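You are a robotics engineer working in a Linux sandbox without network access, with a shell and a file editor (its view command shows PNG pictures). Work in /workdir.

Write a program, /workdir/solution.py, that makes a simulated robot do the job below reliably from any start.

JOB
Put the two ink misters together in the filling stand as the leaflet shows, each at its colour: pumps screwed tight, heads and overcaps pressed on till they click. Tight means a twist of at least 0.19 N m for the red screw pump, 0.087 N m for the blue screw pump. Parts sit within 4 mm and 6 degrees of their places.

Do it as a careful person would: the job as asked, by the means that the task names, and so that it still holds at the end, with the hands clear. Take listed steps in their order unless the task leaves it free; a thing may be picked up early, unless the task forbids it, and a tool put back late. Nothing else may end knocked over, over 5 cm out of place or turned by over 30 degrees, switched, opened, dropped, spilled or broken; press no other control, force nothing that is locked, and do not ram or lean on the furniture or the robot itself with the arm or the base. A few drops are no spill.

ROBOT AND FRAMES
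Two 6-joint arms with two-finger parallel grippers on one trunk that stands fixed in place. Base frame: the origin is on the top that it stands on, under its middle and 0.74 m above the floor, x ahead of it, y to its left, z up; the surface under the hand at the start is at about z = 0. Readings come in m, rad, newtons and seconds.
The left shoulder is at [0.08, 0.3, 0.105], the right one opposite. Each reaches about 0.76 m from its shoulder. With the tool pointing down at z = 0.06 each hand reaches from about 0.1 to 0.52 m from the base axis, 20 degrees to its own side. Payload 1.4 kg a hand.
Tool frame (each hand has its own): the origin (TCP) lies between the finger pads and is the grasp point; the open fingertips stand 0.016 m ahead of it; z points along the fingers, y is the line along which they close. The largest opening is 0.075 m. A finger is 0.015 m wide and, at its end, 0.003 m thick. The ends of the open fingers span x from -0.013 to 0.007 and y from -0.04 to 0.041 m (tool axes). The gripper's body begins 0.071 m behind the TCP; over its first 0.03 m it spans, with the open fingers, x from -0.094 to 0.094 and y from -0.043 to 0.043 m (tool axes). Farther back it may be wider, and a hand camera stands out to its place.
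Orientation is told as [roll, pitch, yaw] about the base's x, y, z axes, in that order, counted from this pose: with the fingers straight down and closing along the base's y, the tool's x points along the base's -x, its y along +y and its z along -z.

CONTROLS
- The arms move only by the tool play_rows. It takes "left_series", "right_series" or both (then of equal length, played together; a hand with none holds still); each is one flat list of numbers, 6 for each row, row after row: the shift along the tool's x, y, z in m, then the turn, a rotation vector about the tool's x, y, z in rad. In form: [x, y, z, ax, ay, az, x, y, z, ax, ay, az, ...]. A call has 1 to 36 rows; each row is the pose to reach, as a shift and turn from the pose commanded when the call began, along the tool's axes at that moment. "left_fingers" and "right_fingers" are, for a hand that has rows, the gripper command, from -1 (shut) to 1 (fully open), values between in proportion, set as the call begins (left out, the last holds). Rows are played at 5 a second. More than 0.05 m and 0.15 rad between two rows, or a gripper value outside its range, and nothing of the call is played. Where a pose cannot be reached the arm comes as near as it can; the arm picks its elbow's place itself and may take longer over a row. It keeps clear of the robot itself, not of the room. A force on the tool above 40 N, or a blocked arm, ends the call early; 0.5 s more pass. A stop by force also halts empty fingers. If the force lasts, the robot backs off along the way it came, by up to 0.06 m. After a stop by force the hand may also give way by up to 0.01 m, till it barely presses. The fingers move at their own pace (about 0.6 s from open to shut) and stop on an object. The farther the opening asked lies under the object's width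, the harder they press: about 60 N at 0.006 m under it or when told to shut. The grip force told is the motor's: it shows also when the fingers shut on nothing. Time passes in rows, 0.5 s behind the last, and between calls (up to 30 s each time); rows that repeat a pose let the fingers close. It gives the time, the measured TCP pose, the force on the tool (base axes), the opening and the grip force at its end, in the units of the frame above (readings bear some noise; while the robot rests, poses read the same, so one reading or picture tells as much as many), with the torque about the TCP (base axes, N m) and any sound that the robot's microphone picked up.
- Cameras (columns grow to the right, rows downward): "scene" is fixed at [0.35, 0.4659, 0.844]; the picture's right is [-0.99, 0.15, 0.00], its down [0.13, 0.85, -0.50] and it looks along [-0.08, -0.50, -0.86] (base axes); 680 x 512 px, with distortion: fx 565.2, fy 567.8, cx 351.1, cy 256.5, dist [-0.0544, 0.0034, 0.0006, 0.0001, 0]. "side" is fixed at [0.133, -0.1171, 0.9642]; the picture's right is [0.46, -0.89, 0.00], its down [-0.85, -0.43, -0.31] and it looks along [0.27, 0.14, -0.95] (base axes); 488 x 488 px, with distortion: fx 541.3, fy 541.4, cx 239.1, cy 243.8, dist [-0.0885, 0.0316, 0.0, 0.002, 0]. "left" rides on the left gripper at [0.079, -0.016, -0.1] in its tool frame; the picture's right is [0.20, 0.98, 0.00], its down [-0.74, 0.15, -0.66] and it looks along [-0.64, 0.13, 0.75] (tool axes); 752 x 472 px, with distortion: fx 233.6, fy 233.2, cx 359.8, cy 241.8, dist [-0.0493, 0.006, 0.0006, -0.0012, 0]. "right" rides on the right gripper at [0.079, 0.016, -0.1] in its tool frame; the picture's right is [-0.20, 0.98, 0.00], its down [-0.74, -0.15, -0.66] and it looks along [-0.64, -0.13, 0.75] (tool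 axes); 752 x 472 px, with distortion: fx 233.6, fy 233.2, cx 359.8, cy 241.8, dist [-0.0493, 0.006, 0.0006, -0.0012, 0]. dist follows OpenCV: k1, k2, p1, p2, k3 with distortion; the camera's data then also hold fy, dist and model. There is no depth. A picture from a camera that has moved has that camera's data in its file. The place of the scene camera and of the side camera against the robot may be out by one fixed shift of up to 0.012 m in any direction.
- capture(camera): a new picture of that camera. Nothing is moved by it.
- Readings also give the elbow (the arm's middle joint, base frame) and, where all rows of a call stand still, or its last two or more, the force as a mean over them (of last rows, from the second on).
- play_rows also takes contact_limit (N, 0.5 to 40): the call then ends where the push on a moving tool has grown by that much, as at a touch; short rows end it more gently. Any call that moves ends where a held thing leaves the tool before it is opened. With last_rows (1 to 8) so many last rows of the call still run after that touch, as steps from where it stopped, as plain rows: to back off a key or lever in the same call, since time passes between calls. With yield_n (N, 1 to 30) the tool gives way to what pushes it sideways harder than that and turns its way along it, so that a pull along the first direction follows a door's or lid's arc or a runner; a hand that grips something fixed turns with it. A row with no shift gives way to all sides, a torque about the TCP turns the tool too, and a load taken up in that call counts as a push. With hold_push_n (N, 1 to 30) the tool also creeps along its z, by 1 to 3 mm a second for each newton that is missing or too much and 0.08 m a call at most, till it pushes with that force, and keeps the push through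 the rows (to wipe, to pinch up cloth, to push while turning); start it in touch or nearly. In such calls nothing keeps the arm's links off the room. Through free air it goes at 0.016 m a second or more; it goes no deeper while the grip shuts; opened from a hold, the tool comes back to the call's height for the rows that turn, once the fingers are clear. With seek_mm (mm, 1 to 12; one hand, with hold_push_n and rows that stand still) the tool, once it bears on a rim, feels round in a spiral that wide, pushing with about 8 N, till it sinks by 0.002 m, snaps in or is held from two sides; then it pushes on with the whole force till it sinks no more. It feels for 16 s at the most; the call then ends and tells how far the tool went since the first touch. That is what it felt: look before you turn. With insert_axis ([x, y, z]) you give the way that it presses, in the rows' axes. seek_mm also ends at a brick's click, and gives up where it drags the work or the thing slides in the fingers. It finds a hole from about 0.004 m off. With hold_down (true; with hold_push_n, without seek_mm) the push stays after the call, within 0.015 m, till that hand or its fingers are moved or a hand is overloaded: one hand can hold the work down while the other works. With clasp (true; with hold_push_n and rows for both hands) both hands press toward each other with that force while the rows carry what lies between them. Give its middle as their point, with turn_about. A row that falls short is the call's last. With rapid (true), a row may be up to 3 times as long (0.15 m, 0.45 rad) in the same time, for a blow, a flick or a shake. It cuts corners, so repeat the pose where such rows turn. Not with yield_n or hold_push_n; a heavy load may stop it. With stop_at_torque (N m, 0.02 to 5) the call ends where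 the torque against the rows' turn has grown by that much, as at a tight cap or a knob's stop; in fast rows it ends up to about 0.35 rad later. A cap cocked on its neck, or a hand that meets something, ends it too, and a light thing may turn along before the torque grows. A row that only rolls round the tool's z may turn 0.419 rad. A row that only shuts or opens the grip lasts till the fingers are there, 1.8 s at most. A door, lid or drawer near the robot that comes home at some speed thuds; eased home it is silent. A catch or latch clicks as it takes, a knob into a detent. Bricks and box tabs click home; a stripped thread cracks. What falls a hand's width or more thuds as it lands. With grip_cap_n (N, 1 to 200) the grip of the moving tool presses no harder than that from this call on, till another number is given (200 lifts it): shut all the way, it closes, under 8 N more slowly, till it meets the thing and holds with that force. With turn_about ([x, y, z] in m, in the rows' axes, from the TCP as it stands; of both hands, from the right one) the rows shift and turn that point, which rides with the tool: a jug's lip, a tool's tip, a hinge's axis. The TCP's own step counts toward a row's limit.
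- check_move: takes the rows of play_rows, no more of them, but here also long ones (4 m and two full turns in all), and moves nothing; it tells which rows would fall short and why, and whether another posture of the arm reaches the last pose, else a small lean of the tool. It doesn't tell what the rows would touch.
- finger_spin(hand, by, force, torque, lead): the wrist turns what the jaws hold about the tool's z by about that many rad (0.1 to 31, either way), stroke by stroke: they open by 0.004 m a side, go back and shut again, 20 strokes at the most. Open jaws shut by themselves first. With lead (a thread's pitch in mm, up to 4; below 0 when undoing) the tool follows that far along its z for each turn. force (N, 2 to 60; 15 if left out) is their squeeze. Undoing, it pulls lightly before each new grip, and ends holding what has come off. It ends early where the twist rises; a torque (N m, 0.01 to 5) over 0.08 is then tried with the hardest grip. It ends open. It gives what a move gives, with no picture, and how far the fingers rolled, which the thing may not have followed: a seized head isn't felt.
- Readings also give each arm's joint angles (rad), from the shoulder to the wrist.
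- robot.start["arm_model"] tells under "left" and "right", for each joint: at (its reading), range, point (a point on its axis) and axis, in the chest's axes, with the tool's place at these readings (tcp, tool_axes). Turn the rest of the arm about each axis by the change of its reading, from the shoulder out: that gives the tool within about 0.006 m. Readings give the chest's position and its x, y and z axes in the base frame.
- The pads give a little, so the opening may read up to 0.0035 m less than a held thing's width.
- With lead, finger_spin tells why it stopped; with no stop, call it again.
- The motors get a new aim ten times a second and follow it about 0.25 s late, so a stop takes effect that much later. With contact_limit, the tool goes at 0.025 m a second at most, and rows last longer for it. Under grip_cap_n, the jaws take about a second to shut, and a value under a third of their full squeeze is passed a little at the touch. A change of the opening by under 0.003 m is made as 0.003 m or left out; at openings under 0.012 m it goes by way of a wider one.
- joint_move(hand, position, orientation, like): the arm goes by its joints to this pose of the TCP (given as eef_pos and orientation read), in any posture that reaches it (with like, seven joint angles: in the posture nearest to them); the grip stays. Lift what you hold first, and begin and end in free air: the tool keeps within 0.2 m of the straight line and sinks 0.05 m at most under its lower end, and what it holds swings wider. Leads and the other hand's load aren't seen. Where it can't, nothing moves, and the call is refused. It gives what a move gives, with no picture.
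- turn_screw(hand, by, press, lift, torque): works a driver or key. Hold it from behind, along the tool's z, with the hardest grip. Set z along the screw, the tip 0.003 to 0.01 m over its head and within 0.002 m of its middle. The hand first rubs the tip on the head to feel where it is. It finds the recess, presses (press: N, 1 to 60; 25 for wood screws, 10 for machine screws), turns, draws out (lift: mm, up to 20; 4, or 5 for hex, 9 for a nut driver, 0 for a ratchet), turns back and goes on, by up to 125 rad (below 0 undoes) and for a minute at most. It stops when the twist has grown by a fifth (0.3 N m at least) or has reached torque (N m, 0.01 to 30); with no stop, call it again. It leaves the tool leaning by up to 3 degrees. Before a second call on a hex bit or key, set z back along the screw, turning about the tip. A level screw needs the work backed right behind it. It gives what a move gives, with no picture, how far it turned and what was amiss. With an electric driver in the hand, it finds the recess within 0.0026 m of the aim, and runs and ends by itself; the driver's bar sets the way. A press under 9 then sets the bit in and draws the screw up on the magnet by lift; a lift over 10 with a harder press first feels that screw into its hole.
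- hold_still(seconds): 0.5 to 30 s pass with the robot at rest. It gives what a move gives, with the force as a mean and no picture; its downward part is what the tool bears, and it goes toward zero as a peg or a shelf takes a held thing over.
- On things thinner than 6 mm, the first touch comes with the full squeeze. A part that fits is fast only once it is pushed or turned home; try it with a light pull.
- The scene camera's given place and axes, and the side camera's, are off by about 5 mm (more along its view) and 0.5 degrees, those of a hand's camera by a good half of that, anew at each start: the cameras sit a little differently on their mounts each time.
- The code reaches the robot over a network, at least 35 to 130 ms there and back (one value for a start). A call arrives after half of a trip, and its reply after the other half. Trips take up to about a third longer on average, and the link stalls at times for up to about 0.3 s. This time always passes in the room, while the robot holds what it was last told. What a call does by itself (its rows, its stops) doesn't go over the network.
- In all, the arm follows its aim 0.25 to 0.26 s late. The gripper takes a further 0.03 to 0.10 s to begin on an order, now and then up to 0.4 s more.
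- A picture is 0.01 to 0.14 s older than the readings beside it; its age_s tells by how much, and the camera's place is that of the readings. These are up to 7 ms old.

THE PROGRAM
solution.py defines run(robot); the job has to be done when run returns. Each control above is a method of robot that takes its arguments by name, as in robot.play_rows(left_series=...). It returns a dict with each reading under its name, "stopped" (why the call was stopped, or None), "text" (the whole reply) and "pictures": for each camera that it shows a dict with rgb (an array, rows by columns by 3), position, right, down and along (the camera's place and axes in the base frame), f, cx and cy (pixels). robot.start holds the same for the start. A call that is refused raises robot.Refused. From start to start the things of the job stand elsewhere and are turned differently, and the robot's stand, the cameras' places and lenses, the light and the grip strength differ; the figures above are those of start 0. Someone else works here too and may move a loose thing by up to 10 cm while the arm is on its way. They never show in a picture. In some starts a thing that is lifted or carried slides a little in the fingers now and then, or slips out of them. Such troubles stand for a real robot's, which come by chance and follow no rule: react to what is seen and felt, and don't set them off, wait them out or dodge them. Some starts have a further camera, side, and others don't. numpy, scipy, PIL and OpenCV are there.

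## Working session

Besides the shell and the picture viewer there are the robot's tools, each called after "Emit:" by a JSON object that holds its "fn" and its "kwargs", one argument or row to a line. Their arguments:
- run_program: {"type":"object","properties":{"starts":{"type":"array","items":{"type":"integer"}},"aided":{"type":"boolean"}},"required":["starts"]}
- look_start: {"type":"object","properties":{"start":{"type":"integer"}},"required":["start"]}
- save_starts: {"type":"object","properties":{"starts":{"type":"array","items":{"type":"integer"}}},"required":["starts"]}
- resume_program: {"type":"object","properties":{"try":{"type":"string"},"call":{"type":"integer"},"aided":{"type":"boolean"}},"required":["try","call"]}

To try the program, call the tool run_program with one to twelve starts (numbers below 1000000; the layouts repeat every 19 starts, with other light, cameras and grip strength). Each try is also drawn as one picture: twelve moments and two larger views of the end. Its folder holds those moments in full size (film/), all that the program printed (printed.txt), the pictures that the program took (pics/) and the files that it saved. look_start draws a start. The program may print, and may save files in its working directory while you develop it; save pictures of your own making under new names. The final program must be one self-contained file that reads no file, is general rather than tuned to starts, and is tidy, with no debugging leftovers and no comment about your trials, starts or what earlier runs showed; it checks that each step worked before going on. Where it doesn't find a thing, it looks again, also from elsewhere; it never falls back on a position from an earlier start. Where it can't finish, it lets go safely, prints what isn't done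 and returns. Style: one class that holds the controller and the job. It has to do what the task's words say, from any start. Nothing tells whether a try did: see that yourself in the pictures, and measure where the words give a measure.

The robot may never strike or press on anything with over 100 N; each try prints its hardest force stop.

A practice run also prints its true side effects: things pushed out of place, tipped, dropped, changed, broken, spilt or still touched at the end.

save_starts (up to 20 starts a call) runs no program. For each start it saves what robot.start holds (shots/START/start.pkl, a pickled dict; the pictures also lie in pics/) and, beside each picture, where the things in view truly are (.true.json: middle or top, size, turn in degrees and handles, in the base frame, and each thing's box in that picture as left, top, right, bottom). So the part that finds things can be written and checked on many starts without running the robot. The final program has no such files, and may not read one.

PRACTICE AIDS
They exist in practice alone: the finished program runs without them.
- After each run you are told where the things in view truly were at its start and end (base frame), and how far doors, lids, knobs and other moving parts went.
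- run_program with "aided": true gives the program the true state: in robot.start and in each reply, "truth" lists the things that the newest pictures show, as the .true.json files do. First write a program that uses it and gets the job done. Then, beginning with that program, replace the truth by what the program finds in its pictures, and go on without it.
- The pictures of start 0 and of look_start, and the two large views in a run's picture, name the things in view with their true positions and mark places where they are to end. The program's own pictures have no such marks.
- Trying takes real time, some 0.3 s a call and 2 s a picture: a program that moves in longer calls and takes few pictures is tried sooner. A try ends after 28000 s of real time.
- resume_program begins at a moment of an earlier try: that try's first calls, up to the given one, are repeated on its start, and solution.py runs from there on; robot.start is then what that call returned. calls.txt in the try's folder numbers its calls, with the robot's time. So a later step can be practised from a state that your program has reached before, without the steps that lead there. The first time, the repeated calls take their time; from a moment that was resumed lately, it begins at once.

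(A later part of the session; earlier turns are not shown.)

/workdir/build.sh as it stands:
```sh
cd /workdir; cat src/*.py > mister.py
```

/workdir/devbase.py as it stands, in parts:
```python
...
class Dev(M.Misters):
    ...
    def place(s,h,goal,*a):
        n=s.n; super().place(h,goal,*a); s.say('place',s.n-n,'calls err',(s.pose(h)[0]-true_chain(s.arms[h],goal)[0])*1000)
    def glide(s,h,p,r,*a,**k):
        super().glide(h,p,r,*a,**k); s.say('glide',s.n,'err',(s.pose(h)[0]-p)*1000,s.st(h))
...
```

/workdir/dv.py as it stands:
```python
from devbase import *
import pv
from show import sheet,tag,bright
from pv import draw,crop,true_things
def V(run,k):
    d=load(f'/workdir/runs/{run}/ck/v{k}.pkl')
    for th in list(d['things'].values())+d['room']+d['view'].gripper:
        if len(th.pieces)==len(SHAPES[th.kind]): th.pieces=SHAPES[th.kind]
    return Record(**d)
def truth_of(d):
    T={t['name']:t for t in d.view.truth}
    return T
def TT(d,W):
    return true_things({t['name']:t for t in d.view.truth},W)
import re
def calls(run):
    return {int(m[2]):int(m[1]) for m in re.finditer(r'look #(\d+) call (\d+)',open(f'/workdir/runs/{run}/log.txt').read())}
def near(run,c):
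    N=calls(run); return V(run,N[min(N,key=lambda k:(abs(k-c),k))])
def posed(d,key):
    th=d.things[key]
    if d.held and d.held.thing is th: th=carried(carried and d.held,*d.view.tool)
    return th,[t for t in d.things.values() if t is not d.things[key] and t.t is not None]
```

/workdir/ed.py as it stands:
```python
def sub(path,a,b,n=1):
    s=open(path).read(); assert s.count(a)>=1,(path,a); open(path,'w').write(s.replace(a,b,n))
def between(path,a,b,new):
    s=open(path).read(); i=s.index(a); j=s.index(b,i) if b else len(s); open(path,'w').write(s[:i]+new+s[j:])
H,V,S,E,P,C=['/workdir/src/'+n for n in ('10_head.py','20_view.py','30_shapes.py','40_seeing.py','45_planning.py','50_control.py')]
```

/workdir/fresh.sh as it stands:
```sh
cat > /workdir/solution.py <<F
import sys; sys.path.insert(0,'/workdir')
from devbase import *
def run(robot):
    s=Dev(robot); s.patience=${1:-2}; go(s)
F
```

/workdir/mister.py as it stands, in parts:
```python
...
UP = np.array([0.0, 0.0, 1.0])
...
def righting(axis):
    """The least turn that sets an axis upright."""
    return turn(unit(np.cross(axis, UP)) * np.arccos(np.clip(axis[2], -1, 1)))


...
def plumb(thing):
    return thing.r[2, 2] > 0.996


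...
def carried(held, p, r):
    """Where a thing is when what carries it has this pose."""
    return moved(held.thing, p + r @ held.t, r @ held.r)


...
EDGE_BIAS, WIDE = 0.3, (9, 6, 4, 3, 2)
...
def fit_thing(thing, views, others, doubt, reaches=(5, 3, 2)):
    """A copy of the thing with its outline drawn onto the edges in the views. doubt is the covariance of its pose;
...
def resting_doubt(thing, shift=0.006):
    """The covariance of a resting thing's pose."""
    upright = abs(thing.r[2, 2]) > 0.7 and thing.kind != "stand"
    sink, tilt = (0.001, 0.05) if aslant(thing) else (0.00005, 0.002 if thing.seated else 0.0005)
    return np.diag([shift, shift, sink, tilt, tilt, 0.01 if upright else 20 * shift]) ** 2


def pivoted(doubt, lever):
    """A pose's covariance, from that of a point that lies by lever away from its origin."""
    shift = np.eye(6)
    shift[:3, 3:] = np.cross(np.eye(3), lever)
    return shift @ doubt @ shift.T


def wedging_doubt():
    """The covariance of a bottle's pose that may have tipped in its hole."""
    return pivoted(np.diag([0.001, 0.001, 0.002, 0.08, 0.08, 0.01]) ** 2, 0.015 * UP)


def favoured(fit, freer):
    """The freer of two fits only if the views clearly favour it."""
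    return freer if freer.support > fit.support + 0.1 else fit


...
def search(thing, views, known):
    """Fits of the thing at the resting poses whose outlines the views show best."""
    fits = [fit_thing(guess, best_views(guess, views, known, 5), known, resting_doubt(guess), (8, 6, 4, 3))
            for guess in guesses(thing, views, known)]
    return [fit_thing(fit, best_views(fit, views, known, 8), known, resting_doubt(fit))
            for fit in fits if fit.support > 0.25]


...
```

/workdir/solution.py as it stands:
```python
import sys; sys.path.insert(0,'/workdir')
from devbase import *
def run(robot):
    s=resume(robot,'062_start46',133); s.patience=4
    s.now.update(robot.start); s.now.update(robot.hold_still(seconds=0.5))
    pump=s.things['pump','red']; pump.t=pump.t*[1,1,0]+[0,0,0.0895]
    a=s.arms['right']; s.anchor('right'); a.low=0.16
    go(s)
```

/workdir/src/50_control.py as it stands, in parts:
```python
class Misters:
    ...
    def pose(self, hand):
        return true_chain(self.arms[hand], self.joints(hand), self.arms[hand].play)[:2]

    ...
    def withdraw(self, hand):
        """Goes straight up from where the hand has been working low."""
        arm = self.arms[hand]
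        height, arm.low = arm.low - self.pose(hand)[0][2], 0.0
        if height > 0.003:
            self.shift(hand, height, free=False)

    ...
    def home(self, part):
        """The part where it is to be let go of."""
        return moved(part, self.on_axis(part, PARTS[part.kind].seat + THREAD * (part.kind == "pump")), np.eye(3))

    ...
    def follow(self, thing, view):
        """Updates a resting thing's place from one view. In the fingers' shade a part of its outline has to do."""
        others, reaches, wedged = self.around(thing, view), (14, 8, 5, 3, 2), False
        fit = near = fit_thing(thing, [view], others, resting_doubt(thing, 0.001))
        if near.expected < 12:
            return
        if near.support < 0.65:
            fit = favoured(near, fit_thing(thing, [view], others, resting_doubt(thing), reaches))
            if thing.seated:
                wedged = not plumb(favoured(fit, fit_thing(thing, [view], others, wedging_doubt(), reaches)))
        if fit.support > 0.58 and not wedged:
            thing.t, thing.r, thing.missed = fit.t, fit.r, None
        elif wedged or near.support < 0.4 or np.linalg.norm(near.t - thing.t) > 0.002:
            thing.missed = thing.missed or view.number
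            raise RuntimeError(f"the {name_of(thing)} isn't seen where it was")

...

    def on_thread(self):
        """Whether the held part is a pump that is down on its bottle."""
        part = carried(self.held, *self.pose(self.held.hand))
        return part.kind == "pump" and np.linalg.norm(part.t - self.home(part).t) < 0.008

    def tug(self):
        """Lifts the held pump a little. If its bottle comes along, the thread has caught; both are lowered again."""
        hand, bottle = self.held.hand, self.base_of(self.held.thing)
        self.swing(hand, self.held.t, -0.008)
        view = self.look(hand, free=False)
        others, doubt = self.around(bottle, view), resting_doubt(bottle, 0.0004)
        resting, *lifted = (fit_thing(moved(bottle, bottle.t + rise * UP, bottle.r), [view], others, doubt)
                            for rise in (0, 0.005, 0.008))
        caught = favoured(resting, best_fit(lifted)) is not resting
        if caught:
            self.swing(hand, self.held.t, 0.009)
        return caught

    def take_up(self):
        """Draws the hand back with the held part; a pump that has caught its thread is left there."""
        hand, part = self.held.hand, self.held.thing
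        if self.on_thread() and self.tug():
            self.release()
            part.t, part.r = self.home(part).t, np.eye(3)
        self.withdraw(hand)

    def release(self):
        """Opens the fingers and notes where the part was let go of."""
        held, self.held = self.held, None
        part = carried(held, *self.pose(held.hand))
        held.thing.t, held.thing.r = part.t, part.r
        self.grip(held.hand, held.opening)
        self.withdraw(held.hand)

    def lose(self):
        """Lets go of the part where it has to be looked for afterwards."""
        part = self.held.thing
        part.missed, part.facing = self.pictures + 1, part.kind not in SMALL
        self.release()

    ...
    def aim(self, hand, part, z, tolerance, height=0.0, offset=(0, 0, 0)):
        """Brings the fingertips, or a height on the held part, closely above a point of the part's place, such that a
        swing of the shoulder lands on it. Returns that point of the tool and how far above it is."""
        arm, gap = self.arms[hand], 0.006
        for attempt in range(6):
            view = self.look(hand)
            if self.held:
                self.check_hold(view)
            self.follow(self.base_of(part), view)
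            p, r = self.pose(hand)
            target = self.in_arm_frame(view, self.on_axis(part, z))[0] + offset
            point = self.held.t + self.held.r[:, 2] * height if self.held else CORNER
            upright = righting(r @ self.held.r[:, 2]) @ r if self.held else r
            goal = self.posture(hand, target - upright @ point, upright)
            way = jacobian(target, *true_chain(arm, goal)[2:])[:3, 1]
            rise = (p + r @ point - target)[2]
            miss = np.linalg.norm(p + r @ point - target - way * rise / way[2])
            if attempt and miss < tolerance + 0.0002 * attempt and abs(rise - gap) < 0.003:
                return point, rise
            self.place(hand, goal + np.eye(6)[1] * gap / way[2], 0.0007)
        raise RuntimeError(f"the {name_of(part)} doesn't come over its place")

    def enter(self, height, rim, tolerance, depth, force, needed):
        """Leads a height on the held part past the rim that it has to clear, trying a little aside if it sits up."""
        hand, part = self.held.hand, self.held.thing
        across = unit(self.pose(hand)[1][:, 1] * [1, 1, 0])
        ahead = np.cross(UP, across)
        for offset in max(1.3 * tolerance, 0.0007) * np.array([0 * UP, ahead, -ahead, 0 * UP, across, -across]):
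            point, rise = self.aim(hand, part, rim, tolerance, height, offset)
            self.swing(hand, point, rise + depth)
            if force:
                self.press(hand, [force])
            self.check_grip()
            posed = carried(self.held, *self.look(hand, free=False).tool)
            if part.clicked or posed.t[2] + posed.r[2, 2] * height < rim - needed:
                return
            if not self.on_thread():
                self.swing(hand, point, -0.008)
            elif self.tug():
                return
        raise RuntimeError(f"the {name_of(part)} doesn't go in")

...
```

```bash
cd /workdir; cat > /tmp/x.py <<'E'
from ed import *
between(C,'''    def on_thread(self):''','''    def tug(self):''','''    def holds_down(self, kind):
        """Whether the held part is of a kind and down on its place."""
        part = carried(self.held, *self.pose(self.held.hand))
        return part.kind == kind and np.linalg.norm(part.t - self.home(part).t) < 0.008

''')
between(C,'''    def take_up(self):''','''    def release(self):''','''    def take_up(self):
        """Draws the hand back with the held part. A bottle that is wedged in its hole is only set upright, and a pump
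        that has caught its thread is left there."""
        hand, part = self.held.hand, self.held.thing
        if self.holds_down("bottle"):
            r = self.upright(hand)
            self.glide(hand, self.home(part).t + 0.002 * UP - r @ self.held.t, r, free=False)
            self.lose()
        elif self.holds_down("pump") and self.tug():
            self.release()
            part.t, part.r = self.home(part).t, np.eye(3)
        self.withdraw(hand)

    def upright(self, hand):
        """The tool's axes, turned such that what it holds stands upright."""
        r = self.pose(hand)[1]
        return righting(r @ self.held.r[:, 2]) @ r if self.held else r

''')
sub(C,"if not self.on_thread():",'if not self.holds_down("pump"):')
sub(C,"upright = righting(r @ self.held.r[:, 2]) @ r if self.held else r\n            goal","upright = self.upright(hand)\n            goal")
E
sh py /tmp/x.py; sh build.sh; awk 'length>120' src/*.py; grep -n on_thread src/*.py devbase.py
```

```text
(no output)
```

Emit:
{"fn": "resume_program", "kwargs": {
  "try": "061_start46",
  "call": 194,
  "aided": true
}}

```text
start 46: the program ran to its end; ended at 1350 s after 319 calls; force stops 0; side effects: none; picture: runs/071_start46/film.png
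truly, at the start (base frame, m): filling stand middle [0.378, 0.035, 0.023], turned 136.0 degrees; red spray bottle middle [0.27, -0.188, 0.051], turned 120.0 degrees; blue spray bottle middle [0.389, 0.215, 0.051], turned -108.0 degrees; red screw pump middle [0.412, -0.262, 0.066], turned -88.0 degrees; red spray head middle [0.317, -0.119, 0.014], turned -94.0 degrees; red overcap middle [0.326, 0.211, 0.023], turned -90.0 degrees; blue screw pump middle [0.413, -0.196, 0.066], turned -90.0 degrees; blue spray head middle [0.355, 0.156, 0.014], turned -60.0 degrees; blue overcap middle [0.462, -0.088, 0.021], turned 70.0 degrees; pump rack middle [0.414, -0.229, 0.045], turned -90.0 degrees; mister project board middle [0.345, 0.011, 0.004], turned -90.0 degrees; mister leaflet middle [0.625, 0.0, 0.133], turned -90.0 degrees
truly, at the end (base frame, m): filling stand middle [0.378, 0.035, 0.023], turned 135.0 degrees; red spray bottle middle [0.405, -0.004, 0.055], turned -58.0 degrees; blue spray bottle middle [0.342, 0.061, 0.055], turned 44.0 degrees; red screw pump middle [0.405, -0.004, 0.072], turned 143.0 degrees; red spray head middle [0.405, -0.004, 0.121], turned -154.0 degrees; red overcap middle [0.405, -0.004, 0.12], turned -171.0 degrees; blue screw pump middle [0.342, 0.061, 0.072], turned 123.0 degrees; blue spray head middle [0.342, 0.061, 0.121], turned -117.0 degrees; blue overcap middle [0.342, 0.061, 0.12], turned -165.0 degrees; pump rack middle [0.414, -0.229, 0.045], turned -90.0 degrees; mister project board middle [0.345, 0.011, 0.004], turned -90.0 degrees
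Both misters are put together.
calls 451 t 1350
```

```bash
cd /workdir; awk '/blue pump/ && /== CK/{exit} {print}' runs/071_start46/log.txt | grep -v "^ *place\|follow d.*stand\|^ *look #[0-9]* call [0-9]* [a-z]* *$" | cut -c1-150 | sed -n 16,60p;  grep "grip .* 0 \(200\|30\) p\|push .* \(-1\|0\) p\|grip .*0.046\|stroke" runs/071_start46/log.txt | sed -n 9,36p | cut -c1-110
```

```text
 glide 152 err [-0.5  0.7  1.7] p [411.7 -18.1 158.8] l26 F [-2.9 -2.2 -1.3] Mz 0.04 op 45.9 g0
  push 195 left . 0 p [343.   51.3 126.2] l15 F [-1.7  0.5 -0.2] Mz 0.02 op 18.5 g29
  grip 196 left 0.046 p [343.6  51.5 126.7] l15 F [-1.9  1.6 -2. ] Mz 0.06 op 45.5 g0
 stroke 197 left blue_pump . 8 -> [0.08] p [341.3  48.9 132.3] l14 F [-2.   2.2 -1.5] Mz 0.03 op 45.5 g0
  grip 201 left 0 30 p [343.5  49.5 127.3] l15 F [-0.7  0.1  0.4] Mz -0.02 op 18.5 g29
  push 204 left . 0 p [342.9  52.  127.9] l15 F [-1.3  1.1 -0.4] Mz 0.01 op 18.5 g29
  grip 205 left 0.046 p [343.1  52.1 127.9] l15 F [-1.9  1.2 -1. ] Mz -0.01 op 45.5 g0
 stroke 206 left blue_pump . 8 -> [0.06] p [340.9  49.8 129.9] l14 F [-2.6  2.2 -1.3] Mz 0.01 op 45.5 g0
  grip 210 left 0 30 p [343.7  50.  125.5] l15 F [-1.7  0.8 -0.2] Mz 0.02 op 18.5 g29
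  push 213 left . 0 p [343.5  50.8 126.7] l15 F [-2.1  2.5  0. ] Mz 0.02 op 18.5 g29
  grip 214 left 0.046 p [343.5  50.8 126.7] l15 F [-2.1  1.3 -0.9] Mz 0.01 op 45.5 g0
 stroke 215 left blue_pump . 8 -> [0.04] p [341.4  48.7 128.8] l15 F [-1.5  0.8 -1.1] Mz 0.0 op 45.5 g0
  grip 220 left 0 30 p [343.3  48.8 124.8] l15 F [ 0.5 -1.2 -0.3] Mz 0.01 op 18.5 g29
  push 223 left . 0 p [342.8  51.1 123.6] l14 F [-1.   1.3 -0.7] Mz 0.01 op 18.5 g29
  grip 224 left 0.046 p [342.7  51.6 123.7] l14 F [-0.6  1.  -0.8] Mz 0.03 op 45.5 g0
 stroke 225 left blue_pump . 8 -> [0.06] p [340.5  48.5 128.8] l14 F [-2.6  2.  -0.3] Mz -0.03 op 45.5 g0
  grip 229 left 0 200 p [345.1  48.9 124.4] l15 F [-0.8  0.1 -0.1] Mz -0.01 op 18.5 g58
  push 235 left . -1 p [345.5  49.9 125.6] l15 F [-1.   0.9 -0.8] Mz -0.03 op 18.5 g57
  grip 236 left 0.046 p [346.6  49.  127.1] l15 F [-0.2  0.5 -1.9] Mz 0.02 op 45.5 g0
 stroke 237 left blue_pump . 21.57 -> [0.05, 0.06, 0.05, 0.18] p [341.6  48.6 127. ] l15 F [-3.1  2.  -1.5] Mz
  grip 241 left 0 200 p [343.9  48.8 122.6] l15 F [-1.3  0.2 -0.1] Mz 0.0 op 18.5 g58
  push 247 left . -1 p [346.6  50.5 125.1] l14 F [-0.6  1.1 -1.8] Mz 0.02 op 18.5 g58
  grip 248 left 0.046 p [345.9  49.6 125.5] l14 F [-0.4  1.1 -0.7] Mz 0.01 op 45.5 g0
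 stroke 249 left blue_pump . 21.57 -> [0.17, 0.21, 0.32, 0.32] p [343.   48.2 126.4] l15 F [-1.   2.1 -0.5] Mz
 grip 264 right 0 30 p [ 323.9 -134.4   26. ] l20 F [ 0.5 -0.7  4.5] Mz -0.04 op 12.9 g26
 push 281 right . 0 p [406.9 -17.7 131.3] l19 F [-0.8 -1.4 -2.1] Mz -0.02 op 12.9 g27
 grip 296 left 0 30 p [356.5 145.3  25.4] l10 F [ 0.1 -0.3  1.1] Mz 0.03 op 13.3 g26
 push 312 left . 0 p [345.6  52.  132.1] l9 F [ 0.9 -1.3  0.5] Mz 0.01 op 13.3 g26
 push 364 left . 0 p [409.  -14.3 152.1] l30 F [-0.8  1.   0.5] Mz 0.02 op 0.4 g0
```

```bash
cd /workdir; head -24 runs/071_start46/log.txt | cut -c1-150
```

```text
== CK 134 t=484 real 1 red pump
screw red_pump
 grip 135 right 0.046 p [409.4 -17.5 129.2] l26 F [0.9 0.  0. ] Mz -0.03 op 45.9 g0
  glide 136 err [-1.8  0.7  0. ] p [407.6 -16.8 160. ] l25 F [-3.1 -2.  -1.7] Mz 0.01 op 45.9 g0
 fly 137 right . p [408.8 -16.9 162.9] l25 F [-2.9 -1.9 -1.7] Mz 0.01 op 45.9 g0
 look #47 call 138 right  
 follow d [ 1.2 -5.   0. ] sup 0.38 0.63 0.70 red bottle [409.8 -19.2  12. ] t0.1 TRUE [406.7 -21.8  14.4] t8 y56
 inspect sup 0.79/40 red pump [409.7 -19.2  87. ] t0.1 TRUE [410.1 -21.2  90.3] t8 y-90 REL 14
  glide 139 err [-1.1  1.9 -2. ] p [409.3 -20.  117. ] l26 F [2.5 2.6 1. ] Mz -0.02 op 45.9 g0
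  place 4 calls err [ 0.2 -0.6 -1.3]
  grip 143 right 0 200 p [410.8 -22.7 117.6] l26 F [0.8 0.1 0.8] Mz -0.02 op 25.2 g58
  push 144 right . 32.9 p [406.9 -23.9 104.9] l25 F [-0.2  0.1 29.6] Mz 0.0 op 25.2 g58
  push 148 right . -1 p [405.8 -11.9 118.4] l24 F [-0.3  1.  -1.9] Mz 0.02 op 25.2 g58
  grip 149 right 0.046 p [408.7 -14.8 119.3] l25 F [-0.2  0.3 -0.1] Mz 0.01 op 45.9 g0
 stroke 150 right red_pump . 32.9 -> [0.48, 0.36, 0.45] p [412.1 -18.8 126.4] l26 F [-3.2 -1.1 -0.8] Mz -0.07 op 45.9 g0
 look #48 call 151 right  
 follow d [0.4 3.9 0. ] sup 0.82 red bottle [410.2 -15.3  12. ] t0.1 TRUE [410.1 -14.9  12. ] t0 y-59
 inspect sup 0.76/28 red pump [410.3 -15.2  88.2] t0.0 TRUE [410.1 -14.9  88.5] t0 y142 REL 1
 glide 152 err [-0.5  0.7  1.7] p [411.7 -18.1 158.8] l26 F [-2.9 -2.2 -1.3] Mz 0.04 op 45.9 g0
== CK 152 t=536 real 44 blue pump
pick blue_pump
 grip 153 right 0.035 p [411.1 -17.8 158.7] l26 F [-3.2 -1.8 -2.1] Mz 0.05 op 35.2 g0
 fly 154 right . p [ 412.9 -203.4  186.3] l29 F [ 1.2 -0.3  1.4] Mz -0.01 op 35.2 g0
 look #49 call 155 right  
```

```bash
cd /workdir; cat > /tmp/x.py <<'E'
from ed import *
sub(C,'''                wedged = not plumb(favoured(fit, fit_thing(thing, [view], others, wedging_doubt(), reaches)))
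''','''                tipped = favoured(near, fit_thing(thing, [view], others, wedging_doubt(), reaches))
                wedged = tipped.support > fit.support and not plumb(tipped)
''')
E
sh py /tmp/x.py; sh build.sh; awk 'length>120' src/*.py
```

```text
(no output)
```

Emit:
{"fn": "resume_program", "kwargs": {
  "try": "061_start46",
  "call": 194,
  "aided": true
}}

```text
start 46: the program ran to its end; ended at 1489 s after 377 calls; force stops 0; side effects: none; picture: runs/072_start46/film.png
truly, at the start (base frame, m): filling stand middle [0.378, 0.035, 0.023], turned 136.0 degrees; red spray bottle middle [0.27, -0.188, 0.051], turned 120.0 degrees; blue spray bottle middle [0.389, 0.215, 0.051], turned -108.0 degrees; red screw pump middle [0.412, -0.262, 0.066], turned -88.0 degrees; red spray head middle [0.317, -0.119, 0.014], turned -94.0 degrees; red overcap middle [0.326, 0.211, 0.023], turned -90.0 degrees; blue screw pump middle [0.413, -0.196, 0.066], turned -90.0 degrees; blue spray head middle [0.355, 0.156, 0.014], turned -60.0 degrees; blue overcap middle [0.462, -0.088, 0.021], turned 70.0 degrees; pump rack middle [0.414, -0.229, 0.045], turned -90.0 degrees; mister project board middle [0.345, 0.011, 0.004], turned -90.0 degrees; mister leaflet middle [0.625, 0.0, 0.133], turned -90.0 degrees
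truly, at the end (base frame, m): filling stand middle [0.378, 0.035, 0.023], turned 135.0 degrees; red spray bottle middle [0.404, -0.003, 0.055], turned -59.0 degrees; blue spray bottle middle [0.341, 0.062, 0.055], turned 41.0 degrees; red screw pump middle [0.404, -0.003, 0.072], turned 142.0 degrees; red spray head middle [0.404, -0.003, 0.121], turned -155.0 degrees; red overcap middle [0.404, -0.003, 0.12], turned -169.0 degrees; blue screw pump middle [0.341, 0.062, 0.072], turned 121.0 degrees; blue spray head middle [0.341, 0.062, 0.121], turned -119.0 degrees; blue overcap middle [0.341, 0.062, 0.12], turned -126.0 degrees; pump rack middle [0.414, -0.229, 0.045], turned -90.0 degrees; mister project board middle [0.345, 0.011, 0.004], turned -90.0 degrees
Both misters are put together.
calls 509 t 1488 138:the red bottle isn't seen where it was; 470:the blue bottle isn't seen where it was; 490:the blue bottle isn't seen where it was
```

```bash
cd /workdir; awk '/== CK.*blue pump/{exit} {print}' runs/072_start46/log.txt | grep -v "^ *place\|follow d.*stand\|^ *look #[0-9]* call [0-9]* [a-z]* *$" | cut -c1-150 | head -60
```

```text
== CK 134 t=484 real 1 red pump
screw red_pump
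 grip 135 right 0.046 p [409.4 -17.5 129.2] l26 F [1. 0. 0.] Mz -0.03 op 45.9 g0
  glide 136 err [-1.7  0.8  0.3] p [407.7 -16.7 160.3] l25 F [-3.1 -2.  -1.7] Mz 0.01 op 45.9 g0
 fly 137 right . p [408.8 -16.9 162.9] l25 F [-2.9 -1.9 -1.7] Mz 0.01 op 45.9 g0
 follow d [0. 0. 0.] sup 0.42 0.62 0.76 red bottle [408.6 -14.1  12. ] t0.1 TRUE [406.7 -21.8  14.4] t8 y56
 inspect sup 0.76/48 red pump [408.6 -14.1  89.5] t0.1 TRUE [410.1 -21.2  90.3] t8 y-90 REL 14
!!  the red bottle isn't seen where it was
recover
 push 139 right . 0 p [409.7 -17.4 162.8] l26 F [-0.8  1.  -0.8] Mz 0.01 op 45.9 g0
 grip 140 right 0.0459 p [409.7 -17.4 162.8] l26 F [-1.2  0.8  0.2] Mz -0.01 op 45.9 g0
== CK 140 t=491 real 6 red pump
look_at [408.6 -14.1  86.1]
 fly 141 right . p [401.  -15.3 130.7] l33 F [1.6 2.7 1.3] Mz 0.0 op 45.9 g0
 look #48 call 142 right  ['red bottle']
look_at [408.6 -14.1  86.1]
 fly 143 right . p [ 266.6 -366.6  163.1] l2 F [1.9 0.7 0.8] Mz -0.03 op 45.9 g0
 fly 144 left . p [401.6   0.5 144. ] l33 F [-2.4  1.3 -1.1] Mz 0.0 op 50.0 g0
found red bottle [409.2  -9.1  14.8] t8.8 TRUE [406.8 -21.9  14.4] t8 y56
pick red_bottle
 grip 146 right 0.05 p [ 266.2 -366.8  163.7] l2 F [3.1 0.3 0.9] Mz 0.02 op 50.0 g0
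 fly 147 left . p [267.5 347.5 169.2] l5 F [1.1 0.2 1.2] Mz 0.03 op 50.0 g0
 fly 148 right . p [412.1 -25.5 140.7] l29 F [0.9 0.2 0.5] Mz -0.04 op 50.0 g0
 follow d [ 0.2 -1.4  0. ] sup 0.87 red bottle [409.4 -10.5  14.8] t8.8 TRUE [406.8 -21.9  14.4] t8 y56
 glide 150 err [ 1.7 -1.4 -6.3] p [411.3 -22.6 124.4] l29 F [ 0.1 -1.   0.9] Mz -0.02 op 50.0 g0
 follow d [ 0.1 -0.2  0. ] sup 0.88 red bottle [409.5 -10.7  14.8] t8.8 TRUE [406.8 -21.9  14.4] t8 y56
 glide 153 err [ 0.2 -0.3 -2.1] p [409.3 -21.3  73.4] l29 F [-0.6  0.   1.3] Mz -0.03 op 50.0 g0
 follow d [ 0.1 -0.   0. ] sup 0.70 red bottle [409.6 -10.7  14.8] t8.8 TRUE [406.8 -21.9  14.4] t8 y56
 glide 155 err [ 0.9 -0.3 -1.7] p [410.3 -21.8  73.7] l29 F [1.7 0.7 0.1] Mz 0.0 op 50.0 g0
 follow d [ 0.1  0.  -0. ] sup 0.70 red bottle [409.7 -10.7  14.8] t8.8 TRUE [406.8 -21.9  14.4] t8 y56
 grip 157 right 0 20 p [410.3 -22.   74.4] l29 F [1.7 1.9 0.5] Mz 0.0 op 33.7 g17
 glide 159 err [0.1 3.1 1. ] p [410.1 -16.6  76.5] l21 F [-1.6 -1.3  1. ] Mz 0.02 op 33.7 g16
 release
  grip 160 right 0.05 p [408.5 -20.5  73.3] l20 F [-1.9 -1.8 -0.8] Mz 0.06 op 49.6 g0
  glide 161 err [-0.5 -0.7  0.2] p [408.  -21.2 130.8] l20 F [-2.6 -1.  -2.8] Mz -0.03 op 49.6 g0
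== CK 161 t=540 real 41 red bottle
look_at [410.  -10.2  89.2]
 fly 162 right . p [403.8 -13.5 137.1] l32 F [1.7 2.4 0.5] Mz -0.02 op 49.6 g0
 look #55 call 163 right  ['red bottle']
look_at [408.7 -14.3  86.8]
 fly 164 right . p [411.6  -6.5 146.4] l18 F [-2.8 -2.  -2.6] Mz -0.04 op 49.6 g0
found red bottle [409.1 -14.3  12.1] t0.1 TRUE [409.2 -15.   12. ] t0 y56
== CK 165 t=547 real 46 red pump
screw red_pump
 grip 166 right 0.046 p [411.1  -6.7 146.4] l18 F [-2.4 -2.2 -2. ] Mz -0.02 op 45.9 g0
 fly 167 right . p [409.3 -16.9 153.2] l25 F [-1.2  0.2 -0.4] Mz -0.04 op 45.9 g0
 follow d [ 0.3 -0.3  0. ] sup 0.88 red bottle [409.4 -14.5  12.1] t0.1 TRUE [409.2 -15.   12. ] t0 y56
 inspect sup 0.81/44 red pump [409.5 -14.7  90.1] t0.0 TRUE [409.2 -15.   89.5] t0 y-91 REL 13
  glide 169 err [-0.7  0.6 -3.6] p [409.8 -17.7 118.9] l26 F [2.5 2.  0.9] Mz -0.05 op 45.9 g0
  grip 172 right 0 200 p [410.6 -17.9 125.2] l26 F [-0.1  0.  -0.7] Mz 0.02 op 17.8 g58
  push 173 right . 32.9 p [406.9 -19.6 111.4] l25 F [ 1.3  1.1 31.7] Mz 0.02 op 17.8 g58
  push 177 right . -1 p [406.1 -11.1 125.7] l25 F [2.5 2.7 0.5] Mz 0.01 op 17.8 g58
  grip 178 right 0.046 p [406.  -10.9 125.7] l25 F [ 0.3  0.5 -0.4] Mz 0.07 op 45.9 g0
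 stroke 179 right red_pump . 32.9 -> [0.45, 0.37, 0.39] p [409.9 -16.5 127.3] l26 F [-3.3 -1.5 -1.7] Mz -0.01 op 45.9 g0
 follow d [0.4 1.9 0. ] sup 0.85 red bottle [409.9 -12.6  12.1] t0.1 TRUE [410.2 -13.   12. ] t0 y-59
 inspect sup 0.80/28 red pump [409.9 -12.8  88.7] t0.0 TRUE [410.2 -13.   88.5] t0 y143 REL 2
 glide 181 err [ 0.5  0.8 -1.8] p [410.3 -15.6 155.3] l26 F [-2.8 -2.7 -1.7] Mz -0.01 op 45.9 g0
```

```bash
cd /workdir; awk '/== CK 4[3-9]/{f=1} f' runs/072_start46/log.txt | grep -v "^ *place\|^ *glide\|follow d.*stand" | cut -c1-160 | head -100
```

```text
== CK 431 t=1272 real 564 blue cap
pick blue_cap
 grip 432 right 0.0415 p [ 299.7 -221.5  140.1] l34 F [-0.1  0.9 -1. ] Mz -0.03 op 41.1 g0
 fly 433 right . p [ 290.1 -146.4   80.4] l9 F [-0.2 -0.3  0.7] Mz 0.04 op 41.1 g0
 look #124 call 434 right  
 follow d [-0.4  0.5  0. ] sup 0.91 blue cap [ 299.9 -164.1   21. ] t90.0 TRUE [ 304.6 -142.2   20. ] t90 y-150
 look #125 call 437 right  
 follow d [ 0.1  0.1 -0. ] sup 0.90 blue cap [ 300. -164.   21.] t90.0 TRUE [ 304.6 -142.2   20. ] t90 y-150
 look #126 call 439 right  
 follow d [-0.1  0.1 -0. ] sup 0.81 blue cap [ 299.9 -163.8   21. ] t90.0 TRUE [ 304.6 -142.2   20. ] t90 y-150
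 look #127 call 441 right  
 follow d [-0.   0.1 -0. ] sup 0.82 blue cap [ 299.9 -163.8   21. ] t90.0 TRUE [ 304.6 -142.2   20. ] t90 y-150
 grip 442 right 0 12 p [ 291.2 -148.3   29. ] l10 F [-0.8 -0.3 -0.6] Mz 0.02 op 25.2 g11
 look #128 call 443 right  
== CK 444 t=1295 real 578 blue cap
put
 fly 445 right . p [342.6  45.5 173.7] l80 F [ 0.7 -0.2  1.1] Mz 0.03 op 25.2 g12
 enter 0 0.127 0.0012 0.007 0 0.002
  aim right blue_cap 0.127 0.0012 0 [0. 0. 0.]
   look #129 call 446 right UNGAUGED 
   hold sup 0.49 0.50 0.48 0.30 0.33 /32 blue cap [349.1  49.5 156.3] t0.5 TRUE [351.2  49.  155.5] t0 y-165
   follow d [0. 0. 0.] sup 0.57 0.57 0.74 blue bottle [345.8  50.5  12. ] t0.1 TRUE [346.2  50.   12. ] t0 y43
   look #130 call 451 right UNGAUGED 
   hold SLID [0.9 0.4 0. ] [ 0.   0.1 -0.1] sup 0.55 0.57 0.59 0.37 0.33 /33 blue cap [345.6  51.6 131.9] t0.5 TRUE [346.2  51.  131.5] t0 y-165
   follow d [0.5 0.3 0. ] sup 0.60 0.60 0.80 blue bottle [346.3  50.8  12.1] t0.2 TRUE [346.2  50.   12. ] t0 y43
  swing 452 right [16.7  0.7 10.6] 0.0119 p [340.4  47.5 139.5] l79 F [ 0.2 -0.1  1.3] Mz 0.03 op 25.2 g12
  look #131 call 453 right UNGAUGED 
 enter 0 0.111 0.0006 0.008 0 0.0017
  aim right blue_cap 0.111 0.0006 0 [0. 0. 0.]
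   look #132 call 454 right UNGAUGED 
   hold sup 0.54 0.54 0.59 0.32 0.33 /33 blue cap [346.5  51.4 120.9] t0.9 TRUE [347.4  52.1 121.5] t1 y-165
   follow d [0. 0. 0.] sup 0.57 0.57 0.84 blue bottle [346.3  50.8  12.1] t0.2 TRUE [346.2  50.   12. ] t0 y43
   look #133 call 458 right UNGAUGED 
   hold sup 0.55 0.64 0.55 0.35 0.36 /33 blue cap [347.2  50.4 115.7] t0.7 TRUE [348.4  50.1 115.5] t1 y-165
   follow d [0. 0. 0.] sup 0.41 0.42 0.86 blue bottle [346.3  50.8  12.1] t0.2 TRUE [346.2  50.   12. ] t0 y43
   look #134 call 462 right UNGAUGED 
   hold sup 0.58 0.61 0.57 0.41 0.38 /33 blue cap [347.   49.8 116.1] t0.8 TRUE [348.4  49.1 116.5] t1 y-165
   follow d [-0.2  0.6  0.1] sup 0.59 0.59 0.84 blue bottle [346.1  51.3  12.1] t0.2 TRUE [346.2  50.   12. ] t0 y43
   look #135 call 466 right UNGAUGED 
   hold sup 0.56 0.55 0.58 0.32 0.35 /34 blue cap [346.4  51.8 118.1] t0.8 TRUE [347.4  52.1 118.5] t1 y-165
   follow d [0. 0. 0.] sup 0.50 0.50 0.86 blue bottle [346.1  51.3  12.1] t0.2 TRUE [346.2  50.   12. ] t0 y41
  swing 467 right [17.1  0.1 10.5] 0.01511 p [340.6  49.6 130.4] l80 F [-0.5 -1.5  2. ] Mz 0.02 op 25.2 g12
  look #136 call 468 right UNGAUGED 
  swing 469 right [17.1  0.1 10.5] -0.008 p [340.8  48.9 136.6] l81 F [ 0.3  0.9 -1.3] Mz 0.0 op 25.2 g12
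  aim right blue_cap 0.111 0.0006 0 [-0.7 -0.4  0. ]
   look #137 call 470 right UNGAUGED 
   hold sup 0.57 0.55 0.61 0.38 0.37 /33 blue cap [347.4  53.4 118.1] t1.2 TRUE [348.4  53.1 118.5] t1 y-165
   follow d [0. 0. 0.] sup 0.39 0.38 0.84 blue bottle [346.1  51.3  12.1] t0.2 TRUE [346.2  51.   12. ] t0 y41
!!  the blue bottle isn't seen where it was
recover
== CK 471 t=1390 real 650 blue cap
look_at [346.4  51.5  91.9]
 fly 472 right . p [318.3  33.5 187. ] l35 F [-0.6  0.6  1.7] Mz 0.0 op 25.2 g13
 look #138 call 473 right  
found blue bottle [344.6  50.5  13.5] t0.3 TRUE [346.8  50.9  12. ] t0 y41
put
 fly 474 right . p [340.9  44.5 175.4] l80 F [ 0.3 -0.5  0.6] Mz -0.04 op 25.2 g12
 enter 0 0.127 0.0012 0.007 0 0.002
  aim right blue_cap 0.127 0.0012 0 [0. 0. 0.]
   look #139 call 475 right UNGAUGED 
   hold sup 0.69 /35 blue cap [343.3  51.7 157.3] t0.5 TRUE [344.9  52.1 157.5] t1 y-126
   follow d [-0.  -1.4 -0. ] sup 0.62 0.62 0.79 blue bottle [344.6  49.1  13.5] t0.3 TRUE [346.8  50.9  12. ] t0 y41
   look #140 call 478 right UNGAUGED 
   hold sup 0.65 0.69 0.69 0.33 0.29 /34 blue cap [344.5  48.9 132.8] t0.6 TRUE [345.9  49.1 133.5] t1 y-126
   follow d [-0.4 -1.  -0. ] sup 0.73 blue bottle [344.1  48.1  13.5] t0.2 TRUE [346.8  50.9  12. ] t0 y41
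  swing 479 right [16.9  0.1 10.7] 0.01278 p [343.6  41.9 140.5] l79 F [-0.4 -0.7 -0.4] Mz 0.02 op 25.2 g12
  look #141 call 480 right UNGAUGED 
 enter 0 0.111 0.0006 0.008 0 0.0017
  aim right blue_cap 0.111 0.0006 0 [0. 0. 0.]
   look #142 call 481 right UNGAUGED 
   hold sup 0.63 0.64 0.64 0.33 0.29 /33 blue cap [345.4  48.9 121.2] t0.9 TRUE [346.9  50.1 121.5] t1 y-126
   follow d [ 0.9  1.  -0. ] sup 0.79 blue bottle [345.1  49.1  13.5] t0.2 TRUE [346.8  50.9  12. ] t0 y41
   look #143 call 485 right UNGAUGED 
   hold sup 0.61 0.62 0.61 0.31 0.33 /33 blue cap [345.   49.7 117.7] t1.0 TRUE [345.9  50.1 117.5] t1 y-126
   follow d [-0.1  0.8 -0. ] sup 0.79 blue bottle [345.   49.9  13.4] t0.2 TRUE [346.8  50.9  12. ] t0 y41
  swing 486 right [16.8  0.5 10.8] 0.01475 p [342.6  42.9 124.1] l80 F [-2.2  0.6  1. ] Mz 0.04 op 25.2 g12
  look #144 call 487 right UNGAUGED 
 release
  grip 488 right 0.0415 p [342.9  42.8 122.6] l79 F [-1.3 -0.7  1.4] Mz -0.03 op 41.1 g0
 look #145 call 490 right  
 follow d [0. 0. 0.] sup 0.54 0.55 0.82 blue bottle [345.   49.9  13.4] t0.2 TRUE [346.8  49.9  12. ] t0 y41
 inspect sup 0.82/73 blue cap [344.6  50.2 105.6] t0.7 TRUE [346.8  49.9 105.5] t0 y-126 
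!!  the blue bottle isn't seen where it was
recover
== CK 490 t=1436 real 693 blue cap
look_at [345.4  49.5  91.7]
 fly 491 right . p [318.5  31.6 188.9] l34 F [0.5 0.  0.5] Mz 0.03 op 41.1 g0
 look #146 call 492 right  
found blue bottle [345.5  49.8  12. ] t0.0 TRUE [346.7  49.9  12. ] t0 y41
press_home blue_cap
 grip 493 right 0 20 p [319.8  31.8 188.2] l34 F [ 0.5 -0.8  0.8] Mz 0.02 op 0.0 g4
 fly 494 right . p [339.6  46.7 188.6] l30 F [-2.7 -2.1 -2.4] Mz -0.06 op 0.0 g4
 aim right blue_cap 0.1366 0.001
  look #147 call 495 right  
  follow d [-0.1  0.3  0. ] sup 0.85 blue bottle [345.3  50.1  12. ] t0.0 TRUE [346.7  49.9  12. ] t0 y41
  look #148 call 500 right  
  follow d [-0.   0.2  0. ] sup 0.85 blue bottle [345.3  50.3  12. ] t0.0 TRUE [346.7  49.9  12. ] t0 y41
 swing 501 right [ 7.  0. 16.] 0.009793 p [344.3  47.9 152.7] l30 F [-1.5 -1.  -0.7] Mz 0.0 op 0.0 g4
 push 502 right . 10 p [342.5  49.3 150. ] l29 F [ 0.2  0.4 12.6] Mz 0.01 op 0.0 g4
 push 503 right . 16 p [341.5  48.9 147.4] l29 F [-1.3 -0.2 16.2] Mz -0.04 op 0.0 g3
```

```bash
cd /workdir; python3 - <<'E'
import ast
src=open('/workdir/mister.py').read(); t=ast.parse(src)
for n in t.body:
    if isinstance(n,ast.FunctionDef) and n.name in 'mount fit_thing make_view carried relative'.split():
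        print(ast.get_source_segment(src,n)); print()
E
cat > /tmp/x.py <<'E'
from dv import *
import glob
rows=[]
for f in sorted(glob.glob('runs/0[3-7]*/log.txt')):
    run=f.split('/')[1]; L=open(f).read().split('\n')
    for i,l in enumerate(L[:-3]):
        m=re.search(r'look #(\d+).*UNGAUGED',l)
        if m and 'hold' in L[i+1] and 'follow' in L[i+2] and 'bottle [' in L[i+2]:
            h=re.search(r'(red|blue) (\w+) \[([^\]]*)\] t\S+ TRUE \[([^\]]*)\]',L[i+1]); b=re.search(r'TRUE \[([^\]]*)\] t(\d+)',L[i+2])
            if h and b and int(b[2])<2: rows.append((run,int(m[1]),h[1],h[2],np.array(h[3].split(),float),np.array(h[4].split(),float),np.array(b[1].split(),float)))
print(len(rows)); A=[];B=[]
for run,k,c,kind,est,tru,btru in rows:
    try: d=V(run,k)
    except Exception: continue
    th=d.things['bottle',c]
    others=d.room+[o for o in d.things.values() if o is not th and o.t is not None and not getattr(o,'joined',0) and not (d.held and d.held.thing is o)]+[carried(d.held,*d.view.tool)]
    n=fit_thing(th,[d.view],others,resting_doubt(th,0.001))
    if n.expected<12: continue
    f=fit_thing(th,[d.view],others,pivoted(np.diag([0.0015,0.0015,0.0015,0.015,0.015,0.001])**2,0.1*UP),WIDE)
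    used=n if n.support>0.58 else th
    e=est/1000
    a=(e-used.t)*1000-(tru-btru); b=(th.r@f.r.T@(e-f.t))*1000-(tru-btru)
    if np.linalg.norm(a)>6: continue
    A.append(a);B.append(b if f.support>0.65 else a)
    print(run,k,kind,'near %.2f free %.2f t%.1f'%(n.support,f.support,np.degrees(np.arccos(f.r[2,2]))),a,b)
np.set_printoptions(precision=2)
print('rms',np.sqrt(np.mean(np.square(A),0)),np.sqrt(np.mean(np.square(B),0)))
E
sh py /tmp/x.py > /tmp/o.txt 2>&1; head -1 /tmp/o.txt; awk 'NR%4==0' /tmp/o.txt | head -40; tail -1 /tmp/o.txt
```

```text
def make_view(picture):
    fx, fy = picture["f"], picture.get("fy", picture["f"])
    lens = np.array([[fx, 0, picture["cx"]], [0, fy, picture["cy"]], [0, 0, 1.0]])
    rgb = np.ascontiguousarray(picture["rgb"])
    return Record(rgb=rgb, smooth=blur(rgb, 0.7), t=np.array(picture["position"], float),
                  r=nearest_rotation(np.array([picture["right"], picture["down"], picture["along"]]).T),
                  lens=lens, dist=np.array(picture.get("dist", np.zeros(5)), float))

def relative(thing, p, r):
    """A thing's pose in the frame of what carries it."""
    return Record(thing=thing, t=(thing.t - p) @ r, r=r.T @ thing.r)

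def carried(held, p, r):
    """Where a thing is when what carries it has this pose."""
    return moved(held.thing, p + r @ held.t, r @ held.r)

def mount(view, arm):
    """Notes in a view the pose of the tool that carries its camera, and the gripper that hides a part of it."""
    r = view.r @ (turn(arm.errors[33:]) @ view.shot.mount_r).T
    view.tool = view.t - r @ (view.shot.mount_t + arm.errors[30:33]), r
    view.gripper = gripper_things(*view.tool, view.opening)

def fit_thing(thing, views, others, doubt, reaches=(5, 3, 2)):
    """A copy of the thing with its outline drawn onto the edges in the views. doubt is the covariance of its pose;
    the copy's support is the share of the expected edges that were found."""
    fit, stiffness, misses = Record(**vars(thing)), np.linalg.inv(doubt), []
    for k, reach in enumerate(reaches):
        if k % 2 == 0:
            edges = [edge for edge in (outline(view, fit, others) for view in views) if edge]
        for edge in edges:
            pixels = project(edge.view, edge.points @ fit.r.T + fit.t)
            edge.target = (pixels * edge.normals).sum(1) + find_edges(edge, pixels, reach)
        for _ in range(2):
            information, pull = stiffness.copy(), -stiffness @ np.r_[fit.t - thing.t, turn_of(fit.r @ thing.r.T)]
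            misses = []
            for edge in edges:
                view, lever = edge.view, edge.points @ fit.r.T
                along = (project(view, lever + fit.t + 1e-5 * np.eye(4, 3)[:, None]) * edge.normals).sum(-1)
                slope, miss = (along[:3] - along[3]).T / 1e-5, np.nan_to_num(edge.target - along[3], nan=99)
                j = np.c_[slope, np.cross(lever, slope), edge.normals, np.ones(len(miss))]
                weights = (1 + (1.5 * miss / reach) ** 2) ** -2
                h, g = j.T @ (j * weights[:, None]), j.T @ (weights * miss)
                own = np.linalg.inv(h[6:, 6:] + np.diag([view.slack ** -2 if views[1:] else 10.0] * 2 + [10.0]))
                information += h[:6, :6] - h[:6, 6:] @ own @ h[6:, :6]
                pull += g[:6] - h[:6, 6:] @ own @ g[6:]
                misses += list(miss - j[:, 6:] @ own @ g[6:] / 2)
            step = np.linalg.solve(information, pull)
            fit.t, fit.r = fit.t + step[:3], turn(step[3:]) @ fit.r
    fit.expected, fit.sightings = len(misses), len(edges)
    fit.support = np.exp(-np.square(misses) / 2).sum() / (len(misses) + 4)
    return fit

151
031_start0 146 cap near 0.65 free 0.78 t0.9 [ 0.52  0.08 -0.09] [ 0.49 -0.01 -0.47]
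034_start5 107 cap near 0.69 free 0.80 t1.2 [ 0.3   1.03 -0.05] [ 0.67 -0.4  -0.47]
034_start6 45 pump near 0.89 free 0.90 t0.4 [0.4  1.26 0.08] [ 0.24  1.42 -0.68]
034_start6 52 pump near 0.91 free 0.91 t0.4 [-0.41  0.13  0.16] [-0.16  0.45 -0.46]
034_start6 59 pump near 0.88 free 0.91 t0.4 [0.95 0.57 0.63] [ 1.48  0.94 -0.25]
034_start6 65 pump near 0.91 free 0.91 t0.4 [1.32 1.07 0.22] [ 1.39  1.6  -0.59]
034_start6 147 cap near 0.62 free 0.71 t0.7 [ 0.15 -0.07 -1.62] [ 0.13  0.32 -0.86]
034_start7 121 cap near 0.72 free 0.78 t0.8 [ 0.71 -0.81 -0.45] [ 1.44 -1.02 -0.76]
034_start8 131 cap near 0.71 free 0.73 t1.0 [-1.41 -0.65  0.05] [-0.67 -0.39 -0.25]
034_start8 139 cap near 0.84 free 0.85 t0.4 [-0.38  0.43 -1.14] [-0.17  0.36 -1.26]
043_start4 144 cap near 0.80 free 0.84 t1.5 [ 1.01  1.22 -0.97] [ 0.68  1.88 -0.63]
044_start12 104 cap near 0.65 free 0.76 t0.6 [-0.23  1.78 -1.81] [ 0.19  1.64 -0.81]
044_start13 100 cap near 0.81 free 0.79 t0.9 [ 1.07  0.65 -0.15] [0.74 1.14 0.01]
044_start14 97 cap near 0.75 free 0.81 t1.3 [-0.08 -0.28 -0.56] [ 0.89 -0.68 -0.92]
044_start14 102 cap near 0.70 free 0.85 t0.3 [-0.14 -0.44 -0.78] [ 0.54 -0.76 -1.34]
044_start17 138 cap near 0.78 free 0.82 t1.4 [ 0.4   1.76 -1.37] [ 0.48  0.89 -0.9 ]
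046_start19 173 cap near 0.57 free 0.73 t1.1 [-0.12 -2.01 -0.03] [-0.6  -0.62 -1.03]
046_start23 144 cap near 0.71 free 0.85 t1.1 [-0.59 -0.67 -0.43] [-0.32  0.8  -0.97]
049_start26 173 pump near 0.83 free 0.87 t0.3 [ 0.04 -0.64 -0.22] [ 1.35 -0.53 -0.7 ]
051_start27 134 cap near 0.71 free 0.72 t0.5 [-1.35 -1.   -0.82] [-0.56 -0.64 -0.65]
051_start28 47 pump near 0.38 free 0.82 t0.9 [-0.99 -0.11  0.46] [-1.78 -1.9  -0.96]
052_start31 192 pump near 0.75 free 0.77 t0.2 [-1.88 -2.05 -0.41] [-1.61 -1.33 -0.65]
052_start31 198 pump near 0.73 free 0.84 t0.3 [-1.62 -1.37 -0.78] [-1.53 -1.22 -1.23]
052_start31 202 pump near 0.86 free 0.87 t0.7 [-1.82 -2.43 -1.62] [-1.97 -2.5  -1.52]
054_start29 127 cap near 0.70 free 0.69 t1.5 [-0.65  0.95 -1.7 ] [-0.81  2.91 -2.44]
054_start33 72 pump near 0.84 free 0.86 t0.4 [ 1.07  0.47 -0.87] [ 1.01  0.12 -0.62]
054_start33 150 cap near 0.79 free 0.87 t0.6 [ 0.17 -0.04 -1.14] [ 0.44 -0.08 -1.46]
056_start36 198 cap near 0.76 free 0.84 t1.3 [ 0.84  1.41 -1.95] [ 0.85  0.76 -1.44]
056_start37 144 cap near 0.73 free 0.82 t0.8 [ 0.45 -0.66 -1.72] [-0.85 -0.68 -1.16]
062_start46 123 cap near 0.63 free 0.80 t1.6 [-1.56 -0.44 -0.42] [ 0.03  0.01 -1.01]
062_start46 128 cap near 0.67 free 0.82 t0.5 [-1.39  0.   -0.96] [-0.66  0.33 -1.53]
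069_start46 118 cap near 0.53 free 0.80 t1.1 [-1.41 -0.05 -0.15] [-0.41  0.43 -1.53]
070_start46 168 cap near 0.59 free 0.80 t1.6 [-0.99 -0.34 -0.63] [ 0.51  0.36 -1.37]
071_start46 117 cap near 0.67 free 0.73 t1.2 [-0.02 -0.21  0.24] [ 0.85  0.15 -0.23]
071_start46 122 cap near 0.63 free 0.86 t0.4 [-0.23 -0.2  -1.15] [ 0.71  0.26 -1.94]
072_start46 133 cap near 0.41 free 0.86 t0.4 [-1.27 -0.46  0.12] [-0.33 -0.06 -1.15]
072_start46 139 cap near 0.62 free 0.80 t0.7 [ 0.62  1.42 -1.72] [ 0.42  0.21 -0.53]
rms [1.   1.02 1.  ] [0.81 0.89 1.12]
rms [1.   1.02 1.  ] [0.81 0.89 1.12]
```

```bash
cd /workdir; sh fresh.sh 12; cat ov.sh
```

```text
for d in /workdir/runs/$1*; do echo "$(basename $d): $(grep "== CK\|^!!" $d/log.txt | sed 's/== CK \([0-9]*\) t=[0-9]* real [0-9]* \(.\)[a-z]* \(.\).*/\1\2\3/' | cut -c1-50 | tr '\n' ' ') [$(grep '== CK' $d/log.txt | tail -1 | cut -d' ' -f6)s]"; done
```

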